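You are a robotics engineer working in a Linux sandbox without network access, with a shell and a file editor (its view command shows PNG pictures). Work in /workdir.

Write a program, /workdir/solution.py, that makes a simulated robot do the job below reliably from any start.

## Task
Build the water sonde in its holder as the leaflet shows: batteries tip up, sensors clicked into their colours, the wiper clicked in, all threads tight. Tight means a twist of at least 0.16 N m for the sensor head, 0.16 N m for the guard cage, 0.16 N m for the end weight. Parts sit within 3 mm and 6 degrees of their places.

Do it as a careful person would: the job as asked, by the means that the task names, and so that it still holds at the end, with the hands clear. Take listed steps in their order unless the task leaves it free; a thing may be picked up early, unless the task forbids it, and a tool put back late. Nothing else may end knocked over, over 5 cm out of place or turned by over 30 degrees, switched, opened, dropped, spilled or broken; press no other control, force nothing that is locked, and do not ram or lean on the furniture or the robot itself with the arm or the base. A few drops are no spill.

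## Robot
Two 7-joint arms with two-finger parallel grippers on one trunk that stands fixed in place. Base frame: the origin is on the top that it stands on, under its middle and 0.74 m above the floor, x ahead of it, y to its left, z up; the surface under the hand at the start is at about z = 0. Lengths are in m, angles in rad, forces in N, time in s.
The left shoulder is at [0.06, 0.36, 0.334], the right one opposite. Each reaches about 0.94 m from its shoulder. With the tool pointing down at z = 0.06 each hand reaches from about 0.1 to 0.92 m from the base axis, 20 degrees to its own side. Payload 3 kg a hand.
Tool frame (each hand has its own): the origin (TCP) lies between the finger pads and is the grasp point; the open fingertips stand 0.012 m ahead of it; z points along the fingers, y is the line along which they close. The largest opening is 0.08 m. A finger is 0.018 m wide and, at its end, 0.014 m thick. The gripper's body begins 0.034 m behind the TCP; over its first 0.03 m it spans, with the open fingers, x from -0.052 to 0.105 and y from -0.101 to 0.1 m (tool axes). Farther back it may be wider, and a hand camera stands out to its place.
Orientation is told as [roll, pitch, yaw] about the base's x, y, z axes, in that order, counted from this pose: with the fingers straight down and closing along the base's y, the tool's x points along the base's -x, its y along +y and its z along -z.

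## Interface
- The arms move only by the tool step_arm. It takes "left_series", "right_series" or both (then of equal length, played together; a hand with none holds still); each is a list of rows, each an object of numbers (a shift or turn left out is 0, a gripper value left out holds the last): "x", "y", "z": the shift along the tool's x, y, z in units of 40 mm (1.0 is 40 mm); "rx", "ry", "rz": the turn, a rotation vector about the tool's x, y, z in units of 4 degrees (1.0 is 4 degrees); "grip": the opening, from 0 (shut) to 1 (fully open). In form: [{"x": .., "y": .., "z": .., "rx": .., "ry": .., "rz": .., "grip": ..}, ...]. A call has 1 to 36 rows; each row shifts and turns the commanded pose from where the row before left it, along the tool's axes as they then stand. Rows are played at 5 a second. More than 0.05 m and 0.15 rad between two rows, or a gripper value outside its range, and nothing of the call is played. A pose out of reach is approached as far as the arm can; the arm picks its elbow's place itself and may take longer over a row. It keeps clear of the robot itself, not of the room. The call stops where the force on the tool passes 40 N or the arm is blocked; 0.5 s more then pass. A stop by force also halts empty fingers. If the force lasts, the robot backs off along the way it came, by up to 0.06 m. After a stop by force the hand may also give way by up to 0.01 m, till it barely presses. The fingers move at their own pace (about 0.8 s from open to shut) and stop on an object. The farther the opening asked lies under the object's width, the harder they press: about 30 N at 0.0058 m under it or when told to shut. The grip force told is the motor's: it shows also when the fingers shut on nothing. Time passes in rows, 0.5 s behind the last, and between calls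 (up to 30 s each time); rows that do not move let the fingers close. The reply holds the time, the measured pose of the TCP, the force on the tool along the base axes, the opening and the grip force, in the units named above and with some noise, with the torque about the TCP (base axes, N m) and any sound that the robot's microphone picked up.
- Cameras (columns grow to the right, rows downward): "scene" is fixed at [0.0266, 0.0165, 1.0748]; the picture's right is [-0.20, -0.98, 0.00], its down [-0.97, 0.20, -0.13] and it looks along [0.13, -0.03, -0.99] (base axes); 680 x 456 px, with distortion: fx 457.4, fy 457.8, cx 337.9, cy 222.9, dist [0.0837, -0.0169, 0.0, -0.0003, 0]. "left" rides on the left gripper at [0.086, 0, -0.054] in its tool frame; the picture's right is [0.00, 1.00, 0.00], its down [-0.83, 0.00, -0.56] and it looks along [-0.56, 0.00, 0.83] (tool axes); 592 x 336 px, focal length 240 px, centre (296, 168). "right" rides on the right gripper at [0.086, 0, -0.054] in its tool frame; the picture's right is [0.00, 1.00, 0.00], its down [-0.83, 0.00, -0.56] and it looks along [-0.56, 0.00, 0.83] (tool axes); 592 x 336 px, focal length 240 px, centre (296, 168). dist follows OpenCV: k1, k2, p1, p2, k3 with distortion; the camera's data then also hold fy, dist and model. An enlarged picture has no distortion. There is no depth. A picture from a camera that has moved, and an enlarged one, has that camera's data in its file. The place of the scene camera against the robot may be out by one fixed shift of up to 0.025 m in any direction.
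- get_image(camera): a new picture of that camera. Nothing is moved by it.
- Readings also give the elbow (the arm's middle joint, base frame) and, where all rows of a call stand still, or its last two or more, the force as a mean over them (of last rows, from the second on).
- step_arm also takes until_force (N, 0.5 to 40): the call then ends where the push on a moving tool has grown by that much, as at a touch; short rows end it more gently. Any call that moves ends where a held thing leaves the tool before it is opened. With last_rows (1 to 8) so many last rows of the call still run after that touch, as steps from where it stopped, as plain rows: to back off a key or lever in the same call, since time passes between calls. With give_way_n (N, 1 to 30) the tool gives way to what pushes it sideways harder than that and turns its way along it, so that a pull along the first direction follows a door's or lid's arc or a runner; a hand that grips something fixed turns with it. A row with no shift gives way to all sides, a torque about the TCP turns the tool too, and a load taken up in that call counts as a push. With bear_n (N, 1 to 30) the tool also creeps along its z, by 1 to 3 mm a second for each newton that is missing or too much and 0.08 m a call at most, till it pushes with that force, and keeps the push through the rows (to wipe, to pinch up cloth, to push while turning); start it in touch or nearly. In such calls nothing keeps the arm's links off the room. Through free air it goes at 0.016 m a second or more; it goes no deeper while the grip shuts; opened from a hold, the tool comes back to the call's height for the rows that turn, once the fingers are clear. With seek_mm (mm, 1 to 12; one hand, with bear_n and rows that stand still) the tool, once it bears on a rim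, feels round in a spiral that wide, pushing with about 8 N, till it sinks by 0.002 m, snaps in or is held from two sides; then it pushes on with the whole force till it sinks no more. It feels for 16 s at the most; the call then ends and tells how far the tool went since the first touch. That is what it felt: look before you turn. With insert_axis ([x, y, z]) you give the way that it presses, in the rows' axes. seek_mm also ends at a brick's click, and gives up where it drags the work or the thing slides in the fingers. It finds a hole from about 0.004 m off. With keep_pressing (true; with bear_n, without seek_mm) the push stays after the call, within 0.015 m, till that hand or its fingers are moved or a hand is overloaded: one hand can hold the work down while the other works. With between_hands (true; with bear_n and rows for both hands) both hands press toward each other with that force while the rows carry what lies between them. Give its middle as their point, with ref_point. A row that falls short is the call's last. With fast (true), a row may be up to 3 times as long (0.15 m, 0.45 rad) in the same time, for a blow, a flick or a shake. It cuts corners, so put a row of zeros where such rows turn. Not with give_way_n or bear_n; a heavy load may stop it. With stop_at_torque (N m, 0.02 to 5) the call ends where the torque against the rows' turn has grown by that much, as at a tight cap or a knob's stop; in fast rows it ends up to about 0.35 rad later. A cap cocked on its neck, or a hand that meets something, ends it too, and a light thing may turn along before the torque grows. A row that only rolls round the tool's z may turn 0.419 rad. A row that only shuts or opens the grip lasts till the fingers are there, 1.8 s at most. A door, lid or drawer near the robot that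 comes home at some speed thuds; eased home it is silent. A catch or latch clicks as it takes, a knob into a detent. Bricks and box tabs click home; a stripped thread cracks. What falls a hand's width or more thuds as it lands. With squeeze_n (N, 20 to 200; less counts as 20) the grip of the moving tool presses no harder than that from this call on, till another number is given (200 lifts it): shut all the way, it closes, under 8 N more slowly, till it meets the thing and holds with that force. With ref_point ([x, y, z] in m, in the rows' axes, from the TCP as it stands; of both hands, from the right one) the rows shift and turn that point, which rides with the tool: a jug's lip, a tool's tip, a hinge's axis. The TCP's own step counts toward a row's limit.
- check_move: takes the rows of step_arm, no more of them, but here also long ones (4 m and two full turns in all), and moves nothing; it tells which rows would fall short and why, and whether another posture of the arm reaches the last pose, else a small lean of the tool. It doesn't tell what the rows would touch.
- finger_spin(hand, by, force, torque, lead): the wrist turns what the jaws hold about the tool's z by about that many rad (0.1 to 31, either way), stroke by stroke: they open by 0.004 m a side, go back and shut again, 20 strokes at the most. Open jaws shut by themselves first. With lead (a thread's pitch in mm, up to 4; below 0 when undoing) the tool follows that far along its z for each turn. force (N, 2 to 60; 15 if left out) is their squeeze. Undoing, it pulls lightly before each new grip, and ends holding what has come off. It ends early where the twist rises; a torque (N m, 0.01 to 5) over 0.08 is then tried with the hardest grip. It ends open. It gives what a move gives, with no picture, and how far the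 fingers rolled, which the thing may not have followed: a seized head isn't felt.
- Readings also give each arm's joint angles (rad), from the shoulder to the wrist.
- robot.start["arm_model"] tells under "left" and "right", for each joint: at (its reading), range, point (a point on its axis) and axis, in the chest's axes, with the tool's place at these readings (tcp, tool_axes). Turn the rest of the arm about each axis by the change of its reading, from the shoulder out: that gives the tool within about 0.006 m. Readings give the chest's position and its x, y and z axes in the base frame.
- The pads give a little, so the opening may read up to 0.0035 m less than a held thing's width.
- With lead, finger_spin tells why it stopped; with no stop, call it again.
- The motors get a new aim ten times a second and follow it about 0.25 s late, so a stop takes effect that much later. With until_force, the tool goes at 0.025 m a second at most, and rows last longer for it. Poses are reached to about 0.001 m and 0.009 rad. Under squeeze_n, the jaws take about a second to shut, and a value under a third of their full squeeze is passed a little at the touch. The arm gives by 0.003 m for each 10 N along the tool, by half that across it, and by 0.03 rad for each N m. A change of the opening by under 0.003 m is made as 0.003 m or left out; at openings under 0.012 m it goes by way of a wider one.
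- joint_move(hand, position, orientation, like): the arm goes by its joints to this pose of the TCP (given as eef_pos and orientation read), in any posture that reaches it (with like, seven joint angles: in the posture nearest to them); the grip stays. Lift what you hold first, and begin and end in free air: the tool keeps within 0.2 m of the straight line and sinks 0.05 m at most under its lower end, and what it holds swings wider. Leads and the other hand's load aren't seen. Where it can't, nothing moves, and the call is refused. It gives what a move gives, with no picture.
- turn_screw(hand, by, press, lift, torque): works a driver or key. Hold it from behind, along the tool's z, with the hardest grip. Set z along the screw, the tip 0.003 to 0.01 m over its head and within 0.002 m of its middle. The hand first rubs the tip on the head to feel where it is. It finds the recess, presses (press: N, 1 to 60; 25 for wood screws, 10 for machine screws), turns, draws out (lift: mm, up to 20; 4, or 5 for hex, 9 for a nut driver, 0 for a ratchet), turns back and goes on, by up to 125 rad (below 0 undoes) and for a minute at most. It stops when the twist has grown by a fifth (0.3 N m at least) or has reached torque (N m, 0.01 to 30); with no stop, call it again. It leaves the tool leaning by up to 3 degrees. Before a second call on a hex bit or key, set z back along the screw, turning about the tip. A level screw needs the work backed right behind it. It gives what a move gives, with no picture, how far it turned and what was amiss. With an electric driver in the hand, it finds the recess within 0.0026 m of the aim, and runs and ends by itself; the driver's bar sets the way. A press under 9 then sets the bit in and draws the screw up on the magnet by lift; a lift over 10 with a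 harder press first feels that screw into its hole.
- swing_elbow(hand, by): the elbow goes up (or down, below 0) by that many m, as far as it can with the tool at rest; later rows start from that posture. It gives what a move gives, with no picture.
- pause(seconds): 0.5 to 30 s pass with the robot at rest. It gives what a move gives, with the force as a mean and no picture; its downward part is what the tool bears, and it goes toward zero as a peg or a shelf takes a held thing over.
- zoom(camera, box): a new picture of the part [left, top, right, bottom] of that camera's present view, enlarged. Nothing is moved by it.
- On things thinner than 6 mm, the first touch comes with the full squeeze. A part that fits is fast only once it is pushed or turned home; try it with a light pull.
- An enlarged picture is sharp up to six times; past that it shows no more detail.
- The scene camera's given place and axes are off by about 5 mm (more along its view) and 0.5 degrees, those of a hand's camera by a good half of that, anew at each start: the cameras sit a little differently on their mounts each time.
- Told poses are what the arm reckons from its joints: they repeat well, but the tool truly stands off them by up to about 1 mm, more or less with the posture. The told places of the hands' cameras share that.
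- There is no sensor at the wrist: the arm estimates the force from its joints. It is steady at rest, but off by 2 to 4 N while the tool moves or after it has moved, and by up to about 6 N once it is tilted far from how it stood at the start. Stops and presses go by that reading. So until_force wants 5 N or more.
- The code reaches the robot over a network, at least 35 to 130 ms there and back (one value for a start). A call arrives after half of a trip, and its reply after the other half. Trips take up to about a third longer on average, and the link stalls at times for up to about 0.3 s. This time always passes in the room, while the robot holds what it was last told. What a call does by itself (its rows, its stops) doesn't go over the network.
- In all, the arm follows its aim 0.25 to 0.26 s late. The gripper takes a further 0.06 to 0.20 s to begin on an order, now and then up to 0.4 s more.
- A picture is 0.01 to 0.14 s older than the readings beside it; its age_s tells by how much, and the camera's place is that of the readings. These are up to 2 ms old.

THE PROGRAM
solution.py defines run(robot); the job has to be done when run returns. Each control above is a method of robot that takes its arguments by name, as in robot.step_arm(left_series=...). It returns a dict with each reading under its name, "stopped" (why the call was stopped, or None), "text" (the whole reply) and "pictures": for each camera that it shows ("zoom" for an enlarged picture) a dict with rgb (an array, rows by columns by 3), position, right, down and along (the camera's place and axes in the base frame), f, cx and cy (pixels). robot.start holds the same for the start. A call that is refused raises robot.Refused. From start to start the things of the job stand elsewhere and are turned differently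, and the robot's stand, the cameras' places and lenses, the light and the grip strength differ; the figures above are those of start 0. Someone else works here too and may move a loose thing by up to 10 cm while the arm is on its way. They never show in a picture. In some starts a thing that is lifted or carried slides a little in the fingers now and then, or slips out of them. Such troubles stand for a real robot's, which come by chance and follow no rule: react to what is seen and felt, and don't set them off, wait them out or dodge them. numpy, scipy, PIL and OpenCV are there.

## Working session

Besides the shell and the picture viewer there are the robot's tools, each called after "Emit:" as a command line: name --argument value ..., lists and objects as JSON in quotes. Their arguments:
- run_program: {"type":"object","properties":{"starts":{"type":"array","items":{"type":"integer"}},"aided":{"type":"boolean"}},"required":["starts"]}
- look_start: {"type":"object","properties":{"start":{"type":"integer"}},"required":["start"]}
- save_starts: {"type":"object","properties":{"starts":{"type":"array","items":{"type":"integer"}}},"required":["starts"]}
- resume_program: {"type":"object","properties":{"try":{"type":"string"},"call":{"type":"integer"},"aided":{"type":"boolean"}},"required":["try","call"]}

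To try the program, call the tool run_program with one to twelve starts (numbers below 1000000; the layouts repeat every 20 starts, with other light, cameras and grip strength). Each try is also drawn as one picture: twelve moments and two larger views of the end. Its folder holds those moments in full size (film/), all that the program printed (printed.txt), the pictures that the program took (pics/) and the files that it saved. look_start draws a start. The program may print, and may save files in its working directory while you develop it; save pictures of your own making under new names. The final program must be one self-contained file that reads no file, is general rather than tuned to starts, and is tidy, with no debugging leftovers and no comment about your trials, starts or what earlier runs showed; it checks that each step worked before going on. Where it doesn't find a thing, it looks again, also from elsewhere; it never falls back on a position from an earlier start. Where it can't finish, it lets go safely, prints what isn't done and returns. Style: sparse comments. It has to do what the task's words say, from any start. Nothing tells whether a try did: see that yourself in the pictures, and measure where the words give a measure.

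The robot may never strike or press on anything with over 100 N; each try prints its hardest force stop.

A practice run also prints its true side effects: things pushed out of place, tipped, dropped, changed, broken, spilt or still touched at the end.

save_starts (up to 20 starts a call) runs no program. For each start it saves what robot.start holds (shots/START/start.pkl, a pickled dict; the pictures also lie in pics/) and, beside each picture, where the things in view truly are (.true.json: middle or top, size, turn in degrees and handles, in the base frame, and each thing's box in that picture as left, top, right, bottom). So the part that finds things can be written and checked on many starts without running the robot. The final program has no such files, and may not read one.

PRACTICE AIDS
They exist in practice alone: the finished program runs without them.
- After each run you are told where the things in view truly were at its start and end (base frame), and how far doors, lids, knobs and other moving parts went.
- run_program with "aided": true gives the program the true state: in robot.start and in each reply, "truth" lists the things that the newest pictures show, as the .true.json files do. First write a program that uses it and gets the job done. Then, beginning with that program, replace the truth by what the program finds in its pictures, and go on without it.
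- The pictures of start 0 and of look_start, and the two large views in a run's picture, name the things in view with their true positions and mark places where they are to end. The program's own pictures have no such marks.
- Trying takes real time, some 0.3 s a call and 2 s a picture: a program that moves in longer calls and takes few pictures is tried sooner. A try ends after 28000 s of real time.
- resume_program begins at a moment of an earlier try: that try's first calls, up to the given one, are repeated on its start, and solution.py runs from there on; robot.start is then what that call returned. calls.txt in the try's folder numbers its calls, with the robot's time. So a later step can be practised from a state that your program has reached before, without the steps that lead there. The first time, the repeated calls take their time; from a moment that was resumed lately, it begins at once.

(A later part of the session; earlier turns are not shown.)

View /workdir/v/m.png

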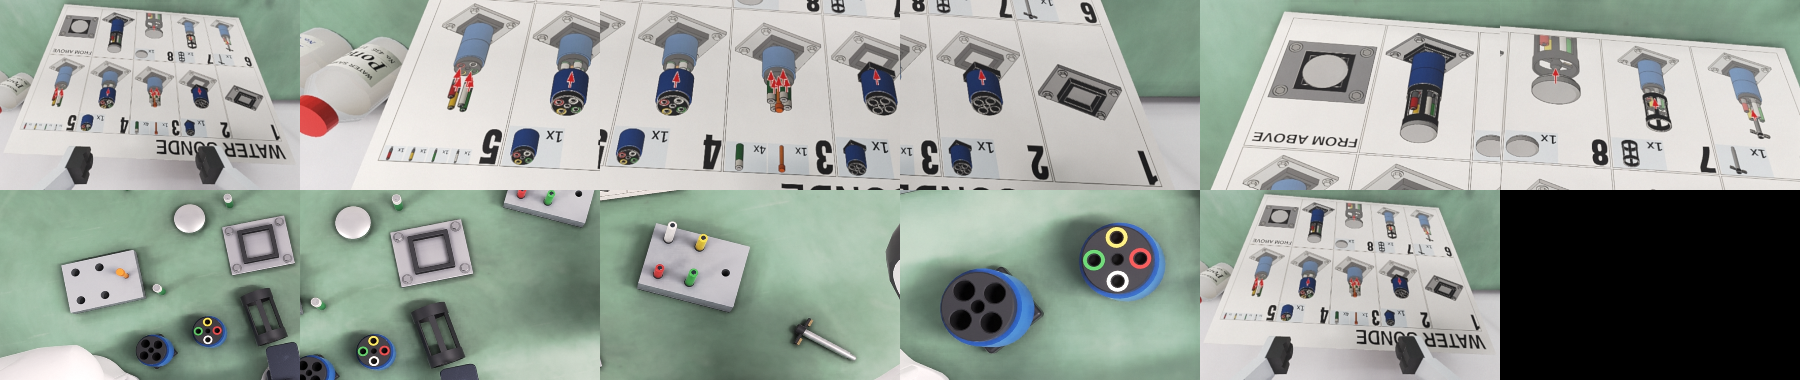

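```bash
cd /workdir && ls -la . src dev && wc -l src/*.py && cat src/a_base.py src/b_shapes.py
```

```text
.:
total 44
drwxr-xr-x 10 agent agent 4096 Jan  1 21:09 .
drwxr-xr-x 22 root  root  4096 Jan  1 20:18 ..
drwxr-xr-x  2 agent agent 4096 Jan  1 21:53 data
drwxr-xr-x  3 agent agent 4096 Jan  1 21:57 dev
drwxr-xr-x  2 agent agent 4096 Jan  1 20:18 pics
drwxr-xr-x 32 agent agent 4096 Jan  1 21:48 runs
drwxr-xr-x 22 agent agent 4096 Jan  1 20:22 shots
-rw-r--r--  1 agent agent  874 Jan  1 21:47 solution.py
drwxr-xr-x  2 agent agent 4096 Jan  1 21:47 src
drwxr-xr-x  3 agent agent 4096 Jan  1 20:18 start0
drwxr-xr-x  2 agent agent 4096 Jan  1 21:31 v

dev:
total 104
drwxr-xr-x  3 agent agent 4096 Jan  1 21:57 .
drwxr-xr-x 10 agent agent 4096 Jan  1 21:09 ..
drwxr-xr-x  2 agent agent 4096 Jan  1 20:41 __pycache__
-rw-r--r--  1 agent agent 1853 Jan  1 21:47 fake.py
-rw-r--r--  1 agent agent  176 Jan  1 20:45 fix16.npy
-rw-r--r--  1 agent agent 1685 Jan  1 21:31 geo.py
-rw-r--r--  1 agent agent 1141 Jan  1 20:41 kin0.py
-rw-r--r--  1 agent agent 2864 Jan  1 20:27 lib0.py
-rw-r--r--  1 agent agent 2575 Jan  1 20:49 lib1.py
-rw-r--r--  1 agent agent  930 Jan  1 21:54 load.py
-rw-r--r--  1 agent agent  615 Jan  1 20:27 m.py
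-rw-r--r--  1 agent agent 2320 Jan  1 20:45 m1.py
-rw-r--r--  1 agent agent 1383 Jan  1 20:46 m2.py
-rw-r--r--  1 agent agent 5343 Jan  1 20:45 measure.py
-rw-r--r--  1 agent agent  732 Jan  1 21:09 mos.py
-rw-r--r--  1 agent agent  911 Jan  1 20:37 rect.py
-rw-r--r--  1 agent agent  370 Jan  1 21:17 t1.py
-rw-r--r--  1 agent agent 2182 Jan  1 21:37 t2.py
-rw-r--r--  1 agent agent 1390 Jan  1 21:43 t3.py
-rw-r--r--  1 agent agent 1442 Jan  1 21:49 t4.py
-rw-r--r--  1 agent agent  845 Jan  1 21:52 t5.py
-rw-r--r--  1 agent agent 2179 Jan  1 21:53 t6.py
-rw-r--r--  1 agent agent 1044 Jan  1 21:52 t7.py
-rw-r--r--  1 agent agent 1084 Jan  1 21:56 t8.py
-rw-r--r--  1 agent agent  694 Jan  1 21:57 t9.py

src:
total 72
drwxr-xr-x  2 agent agent  4096 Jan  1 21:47 .
drwxr-xr-x 10 agent agent  4096 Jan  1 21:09 ..
-rw-r--r--  1 agent agent  2254 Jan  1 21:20 a_base.py
-rw-r--r--  1 agent agent  8165 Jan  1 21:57 b_shapes.py
-rw-r--r--  1 agent agent 14683 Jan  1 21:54 c_vision.py
-rw-r--r--  1 agent agent 17981 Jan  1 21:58 d_arm.py
-rw-r--r--  1 agent agent  7780 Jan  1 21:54 e_world.py
-rw-r--r--  1 agent agent  4625 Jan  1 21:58 f_bench.py
   94 src/a_base.py
  151 src/b_shapes.py
  268 src/c_vision.py
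  362 src/d_arm.py
  161 src/e_world.py
  102 src/f_bench.py
 1138 total
"""Builds the water sonde in its holder. Lengths are in m unless a table says mm."""
import itertools
from dataclasses import dataclass
from functools import cached_property

import cv2
import numpy as np
from scipy.sparse.csgraph import dijkstra
from scipy.spatial import cKDTree
from scipy.spatial.transform import Rotation

MM = 0.001
X, Y, Z = np.eye(3)
DOWN = np.diag([-1.0, 1.0, -1.0])
HANDS = ("left", "right")


class Trouble(Exception):
    """A step did not work; it may be tried again."""


def unit(v):
    return v / np.maximum(np.linalg.norm(v, axis=-1, keepdims=True), 1e-12)


def norm(v):
    return float(np.linalg.norm(v))


def turn(vector):
    return Rotation.from_rotvec(vector).as_matrix()


def rotvec(matrix):
    return Rotation.from_matrix(matrix).as_rotvec()


def angle(a, b):
    return float(np.arccos(np.clip(unit(a) @ unit(b), -1, 1)))


def swing(a, b):
    """The shortest turn that takes direction a to direction b."""
    axis = np.cross(a, b)
    if norm(axis) < 1e-9:
        axis = np.cross(a, X if abs(a[0]) < 0.9 else Y)
    return turn(unit(axis) * angle(a, b))


def circle(count, start=0.0):
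    t = start + np.arange(count) * 2 * np.pi / count
    return np.stack([np.cos(t), np.sin(t), 0 * t], 1)


class Pose:
    """A place p and axes r (columns)."""

    def __init__(self, p, r=None):
        self.p = np.array(p, float)
        self.r = np.eye(3) if r is None else np.array(r, float)

    def __matmul__(self, other):
        return Pose(self.p + self.r @ other.p, self.r @ other.r)

    def __call__(self, points):
        return np.asarray(points) @ self.r.T + self.p

    def inverse(self):
        return Pose(-self.p @ self.r, self.r.T)

    def local(self, points):
        return (np.asarray(points) - self.p) @ self.r

    def moved(self, shift):
        return Pose(self.p + shift, self.r)

    def turned(self, rotation, about):
        return Pose(about + rotation @ (self.p - about), rotation @ self.r)

    @property
    def axis(self):
        return self.r[:, 2]

    @property
    def yaw(self):
        return float(np.arctan2(self.r[1, 0], self.r[0, 0]))


def upright(p, yaw=0.0):
    return Pose(p, turn(Z * yaw))


def from_above(p, yaw):
    return Pose(p, turn(Z * yaw) @ DOWN)


# ---------------------------------------------------------------- shapes

class Drum:
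    """A cylinder along z, in mm. With no height it is a mark on a face."""

    def __init__(self, low, high, radius, colour, at=(0, 0, 0), sharp=True):
        self.mark, self.colour, self.sharp = high == low, colour, sharp
        self.centre = np.array([at[0], at[1], (low + high) / 2]) * MM
        self.half = np.array([radius, radius, (high - low) / 2 + (0.1 / radius if self.mark else 0)]) * MM

    def span(self, eye, rays, shrink):
        """Where each ray enters and leaves."""
        eye, (radius, _, half) = eye - self.centre, self.half - shrink
        a = rays[:, 0] ** 2 + rays[:, 1] ** 2
        b = rays[:, :2] @ eye[:2]
        square = b * b - a * (eye[:2] @ eye[:2] - radius ** 2)
        root = np.sqrt(np.maximum(square, 0))
        middle, spread = -eye[2] / rays[:, 2], half / abs(rays[:, 2])
        return np.maximum((-b - root) / a, middle - spread), np.minimum((-b + root) / a, middle + spread)

    def edges(self, eye):
        """Points on the rims and flanks as seen from the eye, and the edges' directions."""
        eye, (radius, _, half) = eye - self.centre, self.half
        bearing = np.arctan2(eye[1], eye[0])
        ring = circle(int(np.clip(radius / MM * 3, 16, 48)), bearing)
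        points = [ring * radius + Z * z for z in ([half] if self.mark else [-half, half])]
        along = [np.cross(Z, ring)] * len(points)
        if not self.mark:
            heights = np.linspace(-half, half, int(np.clip(half / MM, 6, 16)))[1:-1, None] * Z
            for side in (-1, 1):
                flank = circle(1, bearing + side * np.arccos(min(1, radius / max(norm(eye[:2]), 1e-9))))
                points.append(flank * radius + heights)
                along.append(np.tile(Z, (len(heights), 1)))
        return np.vstack(points) + self.centre, np.vstack(along)

    def skin(self, step):
        radius, _, half = self.half
        points = [circle(int(max(8, 6.3 * radius / step))) * radius + Z * z for z in spaced(-half, half, step)]
        for r in spaced(0, radius, step)[:-1]:
            points += [circle(1 + int(6.3 * r / step)) * r + Z * z for z in (-half, half)]
        return np.vstack(points) + self.centre


class Box:
    """A box between two corners, in mm."""
    mark = False

    def __init__(self, low, high, colour, sharp=True):
        self.centre = (np.array(low) + high) / 2 * MM
        self.half = abs(np.array(high) - low) / 2 * MM
        self.colour, self.sharp = colour, sharp

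    def span(self, eye, rays, shrink):
        middle, spread = (self.centre - eye) / rays, (self.half - shrink) / abs(rays)
        return (middle - spread).max(1), (middle + spread).min(1)

    def edges(self, eye):
        points, along = [], []
        for k, direction in enumerate(np.eye(3)):
            run = np.linspace(-0.75, 0.75, int(np.clip(self.half[k] / MM / 2, 2, 14)))[:, None] * direction
            for corner in itertools.product((-1.0, 1.0), repeat=2):
                points.append(self.centre + self.half * (np.insert(corner, k, 0) + run))
                along.append(np.tile(direction, (len(run), 1)))
        return np.vstack(points), np.vstack(along)

    def skin(self, step):
        points = np.stack(np.meshgrid(*[spaced(-h, h, step) for h in self.half]), -1).reshape(-1, 3)
        return points[(abs(points) > self.half - 1e-9).any(1)] + self.centre


def spaced(low, high, step):
    return np.linspace(low, high, 1 + int(np.ceil(abs(high - low) / step)))


def cast(solids, eye, rays, shrink=0.0):
    """How far each ray gets, and the index of the solid that it meets (-1 for none)."""
    rays = np.where(abs(rays) < 1e-9, 1e-9, rays)
    depth, index = np.full(len(rays), np.inf), np.full(len(rays), -1)
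    for k, solid in enumerate(solids):
        near, far = solid.span(eye, rays, shrink)
        hit = (near < far) & (near > 0) & (near < depth)
        depth[hit], index[hit] = near[hit], k
    return depth, index


@dataclass(eq=False)
class Kind:
    """A sort of thing. Its frame stands in its foot, with z along it. Figures in mm."""
    solids: list
    length: float
    cue: str                 # the colour that a search starts from
    period: float = 0.0      # turn about z after which it looks the same; 0: round
    grip: float = 0.0        # where the TCP is when it is held from its top
    sides: tuple = ()        # where it can be held when it lies
    lying: tuple = ()        # heights of its axis at foot and top when it lies
    stands: tuple = (1,)     # 1: it can stand on its foot, -1: on its top

    def __post_init__(self):
        self.length, self.grip = self.length * MM, self.grip * MM
        self.bodies = [s for s in self.solids if not s.mark]
        self.skin = np.vstack([s.skin(0.006 if s.half.max() < 0.045 else 0.01) for s in self.bodies])
        self.middle = Z * self.length / 2
        self.size = float(np.linalg.norm(self.skin - self.middle, axis=1).max())
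        self.step = float(np.clip(max(min(s.half[:2].max() for s in self.bodies[:2]) / 4.5, self.size / 18), 0.003, 0.009))

    def width(self, low, high):
        """The largest diameter between two heights."""
        drums = [s for s in self.bodies if isinstance(s, Drum)]
        return 2 * max([s.half[0] for s in drums if abs(s.centre[2] - (low + high) / 2) < s.half[2] + abs(high - low) / 2],
                       default=0.0)


def sensor(colour, length):
    solids = [Drum(0, 10.5, 3.8, "any"), Drum(10.5, 26, 6, "black"), Drum(26, length, 6, colour),
              Drum(length, length, 3.3, "any", sharp=False)]
    return Kind(solids, length, colour, grip=length - 4, sides=(19,), lying=(6, 6), stands=())


SENSOR_COLOURS = ("red", "yellow", "green", "white")
CELL_HOLES, SENSOR_HOLES = circle(4) * 15.4, circle(4) * 16.6

HOLDER = Kind([Box((-49.1, -59.8, 0), (49.1, 59.8, 9.5), "grey")]
              + [Box((s * 26, -33.15, 9.5), (s * 33.15, 33.15, 20.85), "black") for s in (-1, 1)]
              + [Box((-33.15, s * 26, 9.5), (33.15, s * 33.15, 20.85), "black") for s in (-1, 1)], 21, "grey", np.pi)
HOUSING = Kind([Box((-24.15, -24.15, 0), (24.15, 24.15, 14.4), "black"), Drum(14.4, 62.7, 29, "blue"),
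                Drum(62.7, 74, 25.75, "black"), Drum(74, 74, 4.55, "black")]
               + [Drum(74, 74, 7.3, "black", at) for at in CELL_HOLES],
               74, "blue", np.pi / 2, grip=54, sides=(28,), lying=(29, 29), stands=(1, -1))
CAPSULE = Kind([Drum(0, 52, 4, "orange"), Drum(52, 61, 6.9, "orange")],
               61, "orange", grip=61, sides=(16,), lying=(4, 7.3), stands=(-1,))
BATTERY = Kind([Drum(0, 36.4, 7, "green"), Drum(36.4, 49.2, 7, "white")],
               50, "green", grip=48, sides=(11,), lying=(7, 7), stands=(1, -1))
HEAD = Kind([Drum(0, 46.6, 29, "blue"), Drum(46.6, 58, 25.8, "black")]
            + [Drum(58, 58, 7.7, colour, at) for at, colour in zip(SENSOR_HOLES, SENSOR_COLOURS)]
            + [Drum(58, 58, 5, "black", at) for at in SENSOR_HOLES],
            58, "blue", 2 * np.pi, grip=40, sides=(12,), lying=(29, 29), stands=(1, -1))
SENSORS = [sensor(colour, length) for colour, length in zip(SENSOR_COLOURS, (53, 61, 69, 77))]
WIPER = Kind([Drum(0, 11, 3.76, "white"), Drum(11, 82, 5.08, "white"), Drum(82, 94, 6.7, "black"),
              Box((-22, -2.5, 82), (22, 2.5, 86), "black")] + [Box((s * 10, -2, 78), (s * 21, 2, 82), "yellow") for s in (-1, 1)],
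             94, "black", np.pi, grip=95, sides=(40, 25), lying=(4.8, 7), stands=(-1,))
CAGE = Kind([Drum(0, 18, 29, "black"), Drum(18, 80.5, 29, "any", sharp=False), Drum(80.5, 98.5, 29, "black")],
            98.5, "black", grip=94, sides=(10,), lying=(29, 29))
WEIGHT = Kind([Drum(0, 7.7, 25.5, "any"), Drum(7.7, 17.7, 29.2, "any"), Drum(17.7, 17.7, 27, "white", sharp=False)],
              20, "white", grip=21.5, stands=(1, -1))
BLOCKS = [Kind([Box((-68, -48, 0), (68, 48, top), "any"), Box((-68, -48, top), (68, 48, top + 0.1), "plain", sharp=False)],
               top, "plain", np.pi) for top in (23, 29)]
HOLE_FLOOR = 5 * MM
LEAFLET = Kind([Box((0, -220, 0), (1, 220, 282), "white")], 282, "white")
LEAFLET_LEAN = turn(Y * np.radians(20))
```

```bash
cd /workdir && cat src/c_vision.py
```

```text
# ---------------------------------------------------------------- pictures

# Mean and spread of red - green, blue - green and brightness, on a logit scale and counted from the mat's.
PALETTE = {"mat": ((0.0, 0.0, -0.1), (0.085, 0.075, 0.6)),
           "black": ((0.39, 0.36, -1.7), (0.14, 0.14, 0.65)),
           "grey": ((0.39, 0.31, 0.55), (0.11, 0.12, 0.7)),
           "blue": ((-0.35, 1.15, -1.1), (0.3, 0.35, 0.8)),
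           "green": ((-0.68, -0.48, -1.1), (0.3, 0.25, 0.8)),
           "red": ((1.8, 0.29, -0.8), (0.55, 0.14, 0.8)),
           "yellow": ((0.58, -1.05, 0.0), (0.14, 0.5, 0.9)),
           "orange": ((1.35, -0.8, 0.05), (0.35, 0.35, 0.9))}
LOOKS = {**{name: k for k, name in enumerate(PALETTE)}, "white": 2, "plain": len(PALETTE), "any": -1}
UNSURE = 0.25


class View:
    """A picture without distortion, with the place of its camera."""

    def __init__(self, rgb, eye, f, centre):
        self.rgb, self.eye, self.f, self.centre = rgb, eye, f, np.array(centre, float)
        self.size = np.array(rgb.shape[1::-1])
        self.hidden = np.zeros(rgb.shape[:2], np.uint8)
        self.hidden[[0, -1]] = self.hidden[:, [0, -1]] = 1
        self.screens = []

    @classmethod
    def of(cls, picture):
        axes = Rotation.from_matrix(np.array([picture["right"], picture["down"], picture["along"]]).T)
        return cls(picture["rgb"], Pose(picture["position"], axes.as_matrix()), picture["f"],
                   (picture["cx"] - 0.5, picture["cy"] - 0.5))

    def project(self, points):
        seen = self.eye.local(points)
        return seen[..., :2] / np.maximum(seen[..., 2:], 1e-3) * self.f + self.centre

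    def rays(self, pixels):
        return np.insert((pixels - self.centre) / self.f, 2, 1, -1) @ self.eye.r.T

    def cells(self, places, offsets=np.zeros((1, 3))):
        """The flat index of the pixel on which each offset from each place falls."""
        x, y, z = np.float32(self.eye.local(places).T)[:, :, None] + np.float32((offsets @ self.eye.r).T)[:, None]
        scale = np.float32(self.f) / np.maximum(z, np.float32(1e-3))
        column, row = (np.clip(a * scale + np.float32(c + 0.5), 0, np.float32(n - 1)).astype(np.int32)
                       for a, c, n in zip((x, y), self.centre, self.size))
        return row * np.int32(self.size[0]) + column

    def hide(self, points, grow=0.0):
        """Leave the outline of these points out of later searches."""
        points = points[self.eye.local(points)[:, 2] > 0.01]
        if len(points) > 2:
            hull = cv2.convexHull(np.clip(self.project(points), -9000, 9000).astype(np.int32))
            cv2.fillConvexPoly(self.hidden, hull, 1)
            width = 2 * grow * self.f / self.eye.local(points)[:, 2].mean()
            cv2.polylines(self.hidden, [hull], True, 1, max(1, int(width)))

    @cached_property
    def tones(self):
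        rgb = cv2.GaussianBlur(self.rgb.astype(np.float32), (0, 0), 0.8)
        return np.log((rgb + 15) / (285 - rgb))

    @cached_property
    def odds(self):
        """For each pixel, how likely each of the looks is, from 0 to 255."""
        red, green, blue = self.tones.reshape(-1, 3).T
        marks = np.stack([red - green, blue - green, (red + green + blue) / 3])
        some = marks[:, ::23][:, self.hidden.ravel()[::23] == 0]
        mat = some[:, (some[0] < -0.15) & (some[1] < 0) & (abs(some[0] + some[1] + 0.85) < 0.45)]
        marks -= np.float32(np.median(mat, 1) if mat.size > 0.03 * some.size else [-0.39, -0.32, np.median(marks[2])])[:, None]
        fits = np.empty((len(PALETTE) + 1, marks.shape[1]), np.float32)
        for fit, (mean, spread) in zip(fits, PALETTE.values()):
            near = 1 / (1 + sum(((mark - m) / s) ** 2 for mark, m, s in zip(marks, mean, spread)) / 6)
            fit[:] = near * (near * near) ** 2
        fits[-1] = fits[LOOKS["black"]] + fits[LOOKS["grey"]]
        fits *= 255 / fits[:-1].sum(0)
        return fits.astype(np.uint8)


def table_view(tiles):
    """Joins pictures from one place into a view straight down, at a millimetre a pixel on the table."""
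    eye, size = Pose(tiles[0].eye.p, np.array([-Y, -X, -Z]).T), (1100, 900)
    whole = View(np.zeros((size[1], size[0], 3), np.uint8), eye, eye.p[2] / MM, (550, 860 - eye.p[0] / MM))
    whole.hidden[:] = 1
    corners = np.float32([[0, 0], [1, 0], [1, 1], [0, 1]]) * np.float32(size)
    for tile in tiles:
        warp = cv2.getPerspectiveTransform(np.float32(tile.project(eye.p + whole.rays(corners))), corners)
        inside = cv2.warpPerspective(1 - tile.hidden, warp, size, flags=cv2.INTER_NEAREST) > 0
        whole.rgb[inside] = cv2.warpPerspective(tile.rgb, warp, size)[inside]
        whole.hidden[inside] = 0
    whole.hidden[[0, -1]] = whole.hidden[:, [0, -1]] = 1
    return whole


# ---------------------------------------------------------------- finding things by their colours

class Stencil:
    """Sample points of a thing as one view would show it: their colours, and pairs that straddle its edges.

    What lies under the height cut is taken as hidden.
    """

    def __init__(self, view, kind, pose, step, cut):
        pixels = view.project(pose(kind.skin[::3]))
        pitch = step * view.f / max(view.eye.local(pose(kind.middle))[2], 0.03)
        low, high = pixels.min(0) - 3 * pitch, pixels.max(0) + 3 * pitch
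        pitch = max(pitch, (high - low).max() / 110)
        grid = np.stack(np.meshgrid(*[np.arange(a, b, pitch) for a, b in zip(low, high)]), -1)
        rays = view.rays(grid.reshape(-1, 2))
        depth, index = cast(kind.solids, pose.local(view.eye.p), rays @ pose.r)
        index[view.eye.p[2] + rays[:, 2] * depth < cut] = -1
        looks = np.array([LOOKS[s.colour] for s in kind.solids] + [-2])[index]
        rng = np.random.default_rng(0)

        def points(cells, at):
            return view.eye.p + rays[cells] * depth[at, None] - pose.p

        self.groups = []
        for look in np.unique(looks[looks >= 0]):
            cells = rng.permutation(np.flatnonzero(looks == look))
            self.groups.append((look, points(cells[:36], cells[:36]), (len(cells) / (looks >= 0).sum()) ** 0.7))
        number = np.arange(len(looks)).reshape(grid.shape[:2])
        a = np.concatenate([number[2:].ravel(), number[:, 2:].ravel()])
        b = np.concatenate([number[:-2].ravel(), number[:, :-2].ravel()])
        a, b = np.where(looks[a] > looks[b], [a, b], [b, a])
        straddle = rng.permutation(np.flatnonzero((looks[a] >= 0) & (looks[a] != looks[b])))[:60]
        self.pairs = points(a[straddle], a[straddle]), points(b[straddle], a[straddle])
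        self.around = (2 * self.pairs[1] - self.pairs[0])[index[b[straddle]] < 0]
        self.ground = [LOOKS["mat"]] + [LOOKS["plain"]] * (cut > 0)

    def scores(self, view, places, quick=False):
        """How well the thing fits at each place, from 0 to 1. A quick look skips places that lack a main colour."""
        hidden, tones = view.hidden.ravel(), view.tones.reshape(-1, 3)
        result, live = np.zeros(len(places)), np.arange(len(places))
        if not self.groups or len(self.pairs[0]) == 0:
            return result
        for count, least in ((5, 0.15), (16, 0.3)) if quick else ():
            for look, points, weight in self.groups:
                if weight > 0.3:
                    live = live[view.odds[look][view.cells(places[live], points[:count])].mean(1) > 255 * least]
        places, logs = places[live], 0.0
        for look, points, weight in self.groups:
            cells = view.cells(places, points)
            logs += weight * np.log(np.where(hidden[cells], UNSURE, view.odds[look][cells] / 255).mean(1) + 0.02)
        colour = np.exp(logs / sum(weight for _, _, weight in self.groups))
        inner, outer = (view.cells(places, points) for points in self.pairs)
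        change = abs(tones[inner] - tones[outer])
        contrast = np.minimum(np.maximum(np.maximum(change[..., 0], change[..., 1]), change[..., 2]) / 0.35, 1) ** 2
        contrast = np.where(hidden[inner] | hidden[outer], UNSURE, contrast).mean(1) + 0.02
        around = view.cells(places, self.around)
        ground = np.where(hidden[around], 0.6, sum(view.odds[look][around] / 255 for look in self.ground))
        result[live] = (colour * contrast) ** 0.6 * ((ground.sum(1) + 1) / (around.shape[1] + 1)) ** 0.35
        return result


def grid_round(middle, reach, step):
    line = np.arange(-np.ceil(reach / step), np.ceil(reach / step) + 1) * step
    grid = np.stack(np.broadcast_arrays(line[:, None], line, 0.0), -1).reshape(-1, 3)
    return middle + grid[np.linalg.norm(grid, axis=1) <= reach + step / 2]


def search(view, kind, poses, places, step, cut=-1.0, count=3):
    """The best fits as (score, pose): each pose is tried with its middle over each of the places."""
    far = max(norm(view.eye.p - places.mean(0)), 0.1)
    patches = np.unique(np.round((places[:, :2] - places[:, :2].mean(0)) / (0.3 * far)), axis=0, return_inverse=True)[1].ravel()
    found = []
    for patch in range(patches.max() + 1):
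        here = places[patches == patch]
        for pose in poses:
            feet = (here - pose.r @ kind.middle) * [1, 1, 0] + Z * pose.p[2]
            scores = Stencil(view, kind, Pose(feet.mean(0), pose.r), step * 0.6, cut).scores(view, feet, quick=True)
            for _ in range(min(count, 3)):
                best = scores.argmax()
                if scores[best] > 0.2:
                    found.append((scores[best], Pose(feet[best], pose.r)))
                scores[np.linalg.norm(feet - feet[best], axis=1) < 3 * step] = 0
    chosen = []
    for score, pose in sorted(found, key=lambda fit: -fit[0]):
        twins = [p for p in chosen if norm(p(kind.middle) - pose(kind.middle)) < 3 * step and angle(p.axis, pose.axis) < 1]
        if not twins and len(chosen) < count:
            chosen.append(pose)
    return sorted((polish(view, kind, pose, step, cut) for pose in chosen), key=lambda fit: -fit[0])


def polish(view, kind, pose, step, cut):
    turns = kind.period > 0 or abs(pose.axis[2]) < 0.9
    score = 0.0
    for part in (0.5, 0.25):
        fits = []
        for yaw in np.array([-1, 0, 1] if turns else [0]) * min(0.3, 1.2 * step / kind.size) * part:
            tried = pose.turned(turn(Z * yaw), pose(kind.middle))
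            feet = grid_round(tried.p, 2.3 * step * part, step * part)
            scores = Stencil(view, kind, tried, min(step * 0.45, 0.0025), cut).scores(view, feet)
            fits.append((scores.max(), Pose(feet[scores.argmax()], tried.r)))
        score, pose = max(fits, key=lambda fit: fit[0])
    return score, pose


# ---------------------------------------------------------------- measuring things by their edges

def outline(view, kind, pose):
    """Edge points of the thing that the view shows, in the thing's frame, and their directions."""
    eye = pose.local(view.eye.p)
    edges = [solid.edges(eye) for solid in kind.solids if solid.sharp]
    points, along = (np.vstack(part) for part in zip(*edges))
    seen = cast(kind.bodies, eye, points - eye, 0.25 * MM)[0] >= 1
    for solids, place in view.screens:
        seen &= cast(solids, place.local(view.eye.p), (pose(points) - view.eye.p) @ place.r, -0.7 * MM)[0] >= 1
    pixels = view.project(pose(points))
    seen &= ((pixels > 5) & (pixels < view.size - 6)).all(1)
    return points[seen], along[seen]


def edge_offsets(view, points, along, reach):
    """For each point: the edge's normal in the picture (per mm), how far off the edge is (mm), and its weight."""
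    pixels = view.project(points)
    scale = view.f * MM / view.eye.local(points)[:, 2]
    normals = unit(view.project(points + 1e-4 * along) - pixels)[:, ::-1] * [1, -1]
    span = np.ceil(reach * scale.mean())
    steps = np.arange(-span - 1.5, span + 2, 0.5)
    spots = (pixels[:, None] + steps[:, None] * normals[:, None]).astype(np.float32)
    profile = cv2.remap(view.tones, spots[..., 0], spots[..., 1], cv2.INTER_LINEAR, borderMode=cv2.BORDER_REPLICATE)
    slope = np.linalg.norm(profile[:, 2:] - profile[:, :-2], axis=2)
    peaks = (slope[:, 1:-1] >= slope[:, :-2]) & (slope[:, 1:-1] >= slope[:, 2:])
    k = (peaks * slope[:, 1:-1] * np.exp(-0.5 * (steps[2:-2] / span) ** 2)).argmax(1) + 1
    i = np.arange(len(k))
    before, top, after = slope[i, k - 1], slope[i, k], slope[i, k + 1]
    offsets = steps[k + 1] + 0.25 * (before - after) / np.minimum(before - 2 * top + after, -1e-6)
    return normals / scale[:, None], offsets / scale, peaks[i, k - 1] * np.minimum(top / 0.16, 1) ** 2


def fit_edges(views, kind, pose, slack, frame=None, reach=3.0, mount_slack=None):
    """Fits a thing's edges; slack tells how far it may shift (mm) and turn (degrees) along the frame's axes.

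    Returns the pose, the share of its edges that were found there and, with mount_slack, the cameras' common error.
    """
    slack = np.concatenate([slack, np.zeros(6) if mount_slack is None else mount_slack]) * np.repeat([MM, np.pi / 180] * 2, 3)
    free = np.flatnonzero(slack)
    eyes, state, share = [view.eye for view in views], np.zeros(12), 0.0
    frame = frame or Pose(pose(kind.middle))

    def apply(x):
        for view, eye in zip(views, eyes):
            view.eye = eye @ Pose(x[6:9], turn(x[9:]))
        return pose.turned(turn(frame.r @ x[3:6]), frame.p).moved(frame.r @ x[:3])

    for span in (reach, reach * 0.7, max(reach * 0.4, 1.0), 0.8, 0.6, 0.6):
        rows, offsets, weights = [], [], []
        for view in views:
            placed = apply(state)
            points, along = outline(view, kind, placed)
            if len(points) > 3:
                pixels = view.project(placed(points))
                normals, offset, weight = edge_offsets(view, placed(points), along @ placed.r.T, span)
                shifts = [view.project(apply(state + 1e-3 * slack * np.eye(12)[k])(points)) - pixels for k in free]
                rows.append((np.array(shifts) * normals).sum(2).T / 1e-3)
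                offsets.append(offset)
                weights.append(weight)
        if not rows:
            break
        rows, offsets, weights, change = np.vstack(rows), np.hstack(offsets), np.hstack(weights), np.zeros(len(free))
        for _ in range(6):
            w = weights / (1 + ((offsets - rows @ change) / (0.3 * span)) ** 2) ** 2 / 0.5 ** 2
            change = np.linalg.solve(rows.T @ (rows * w[:, None]) + np.eye(len(free)),
                                     rows.T @ (w * offsets) - state[free] / slack[free])
        state[free] += change * slack[free]
        share = float((np.sqrt(weights) * (abs(offsets - rows @ change) < 0.35)).mean())
    return apply(state), share, Pose(state[6:9], turn(state[9:]))
```

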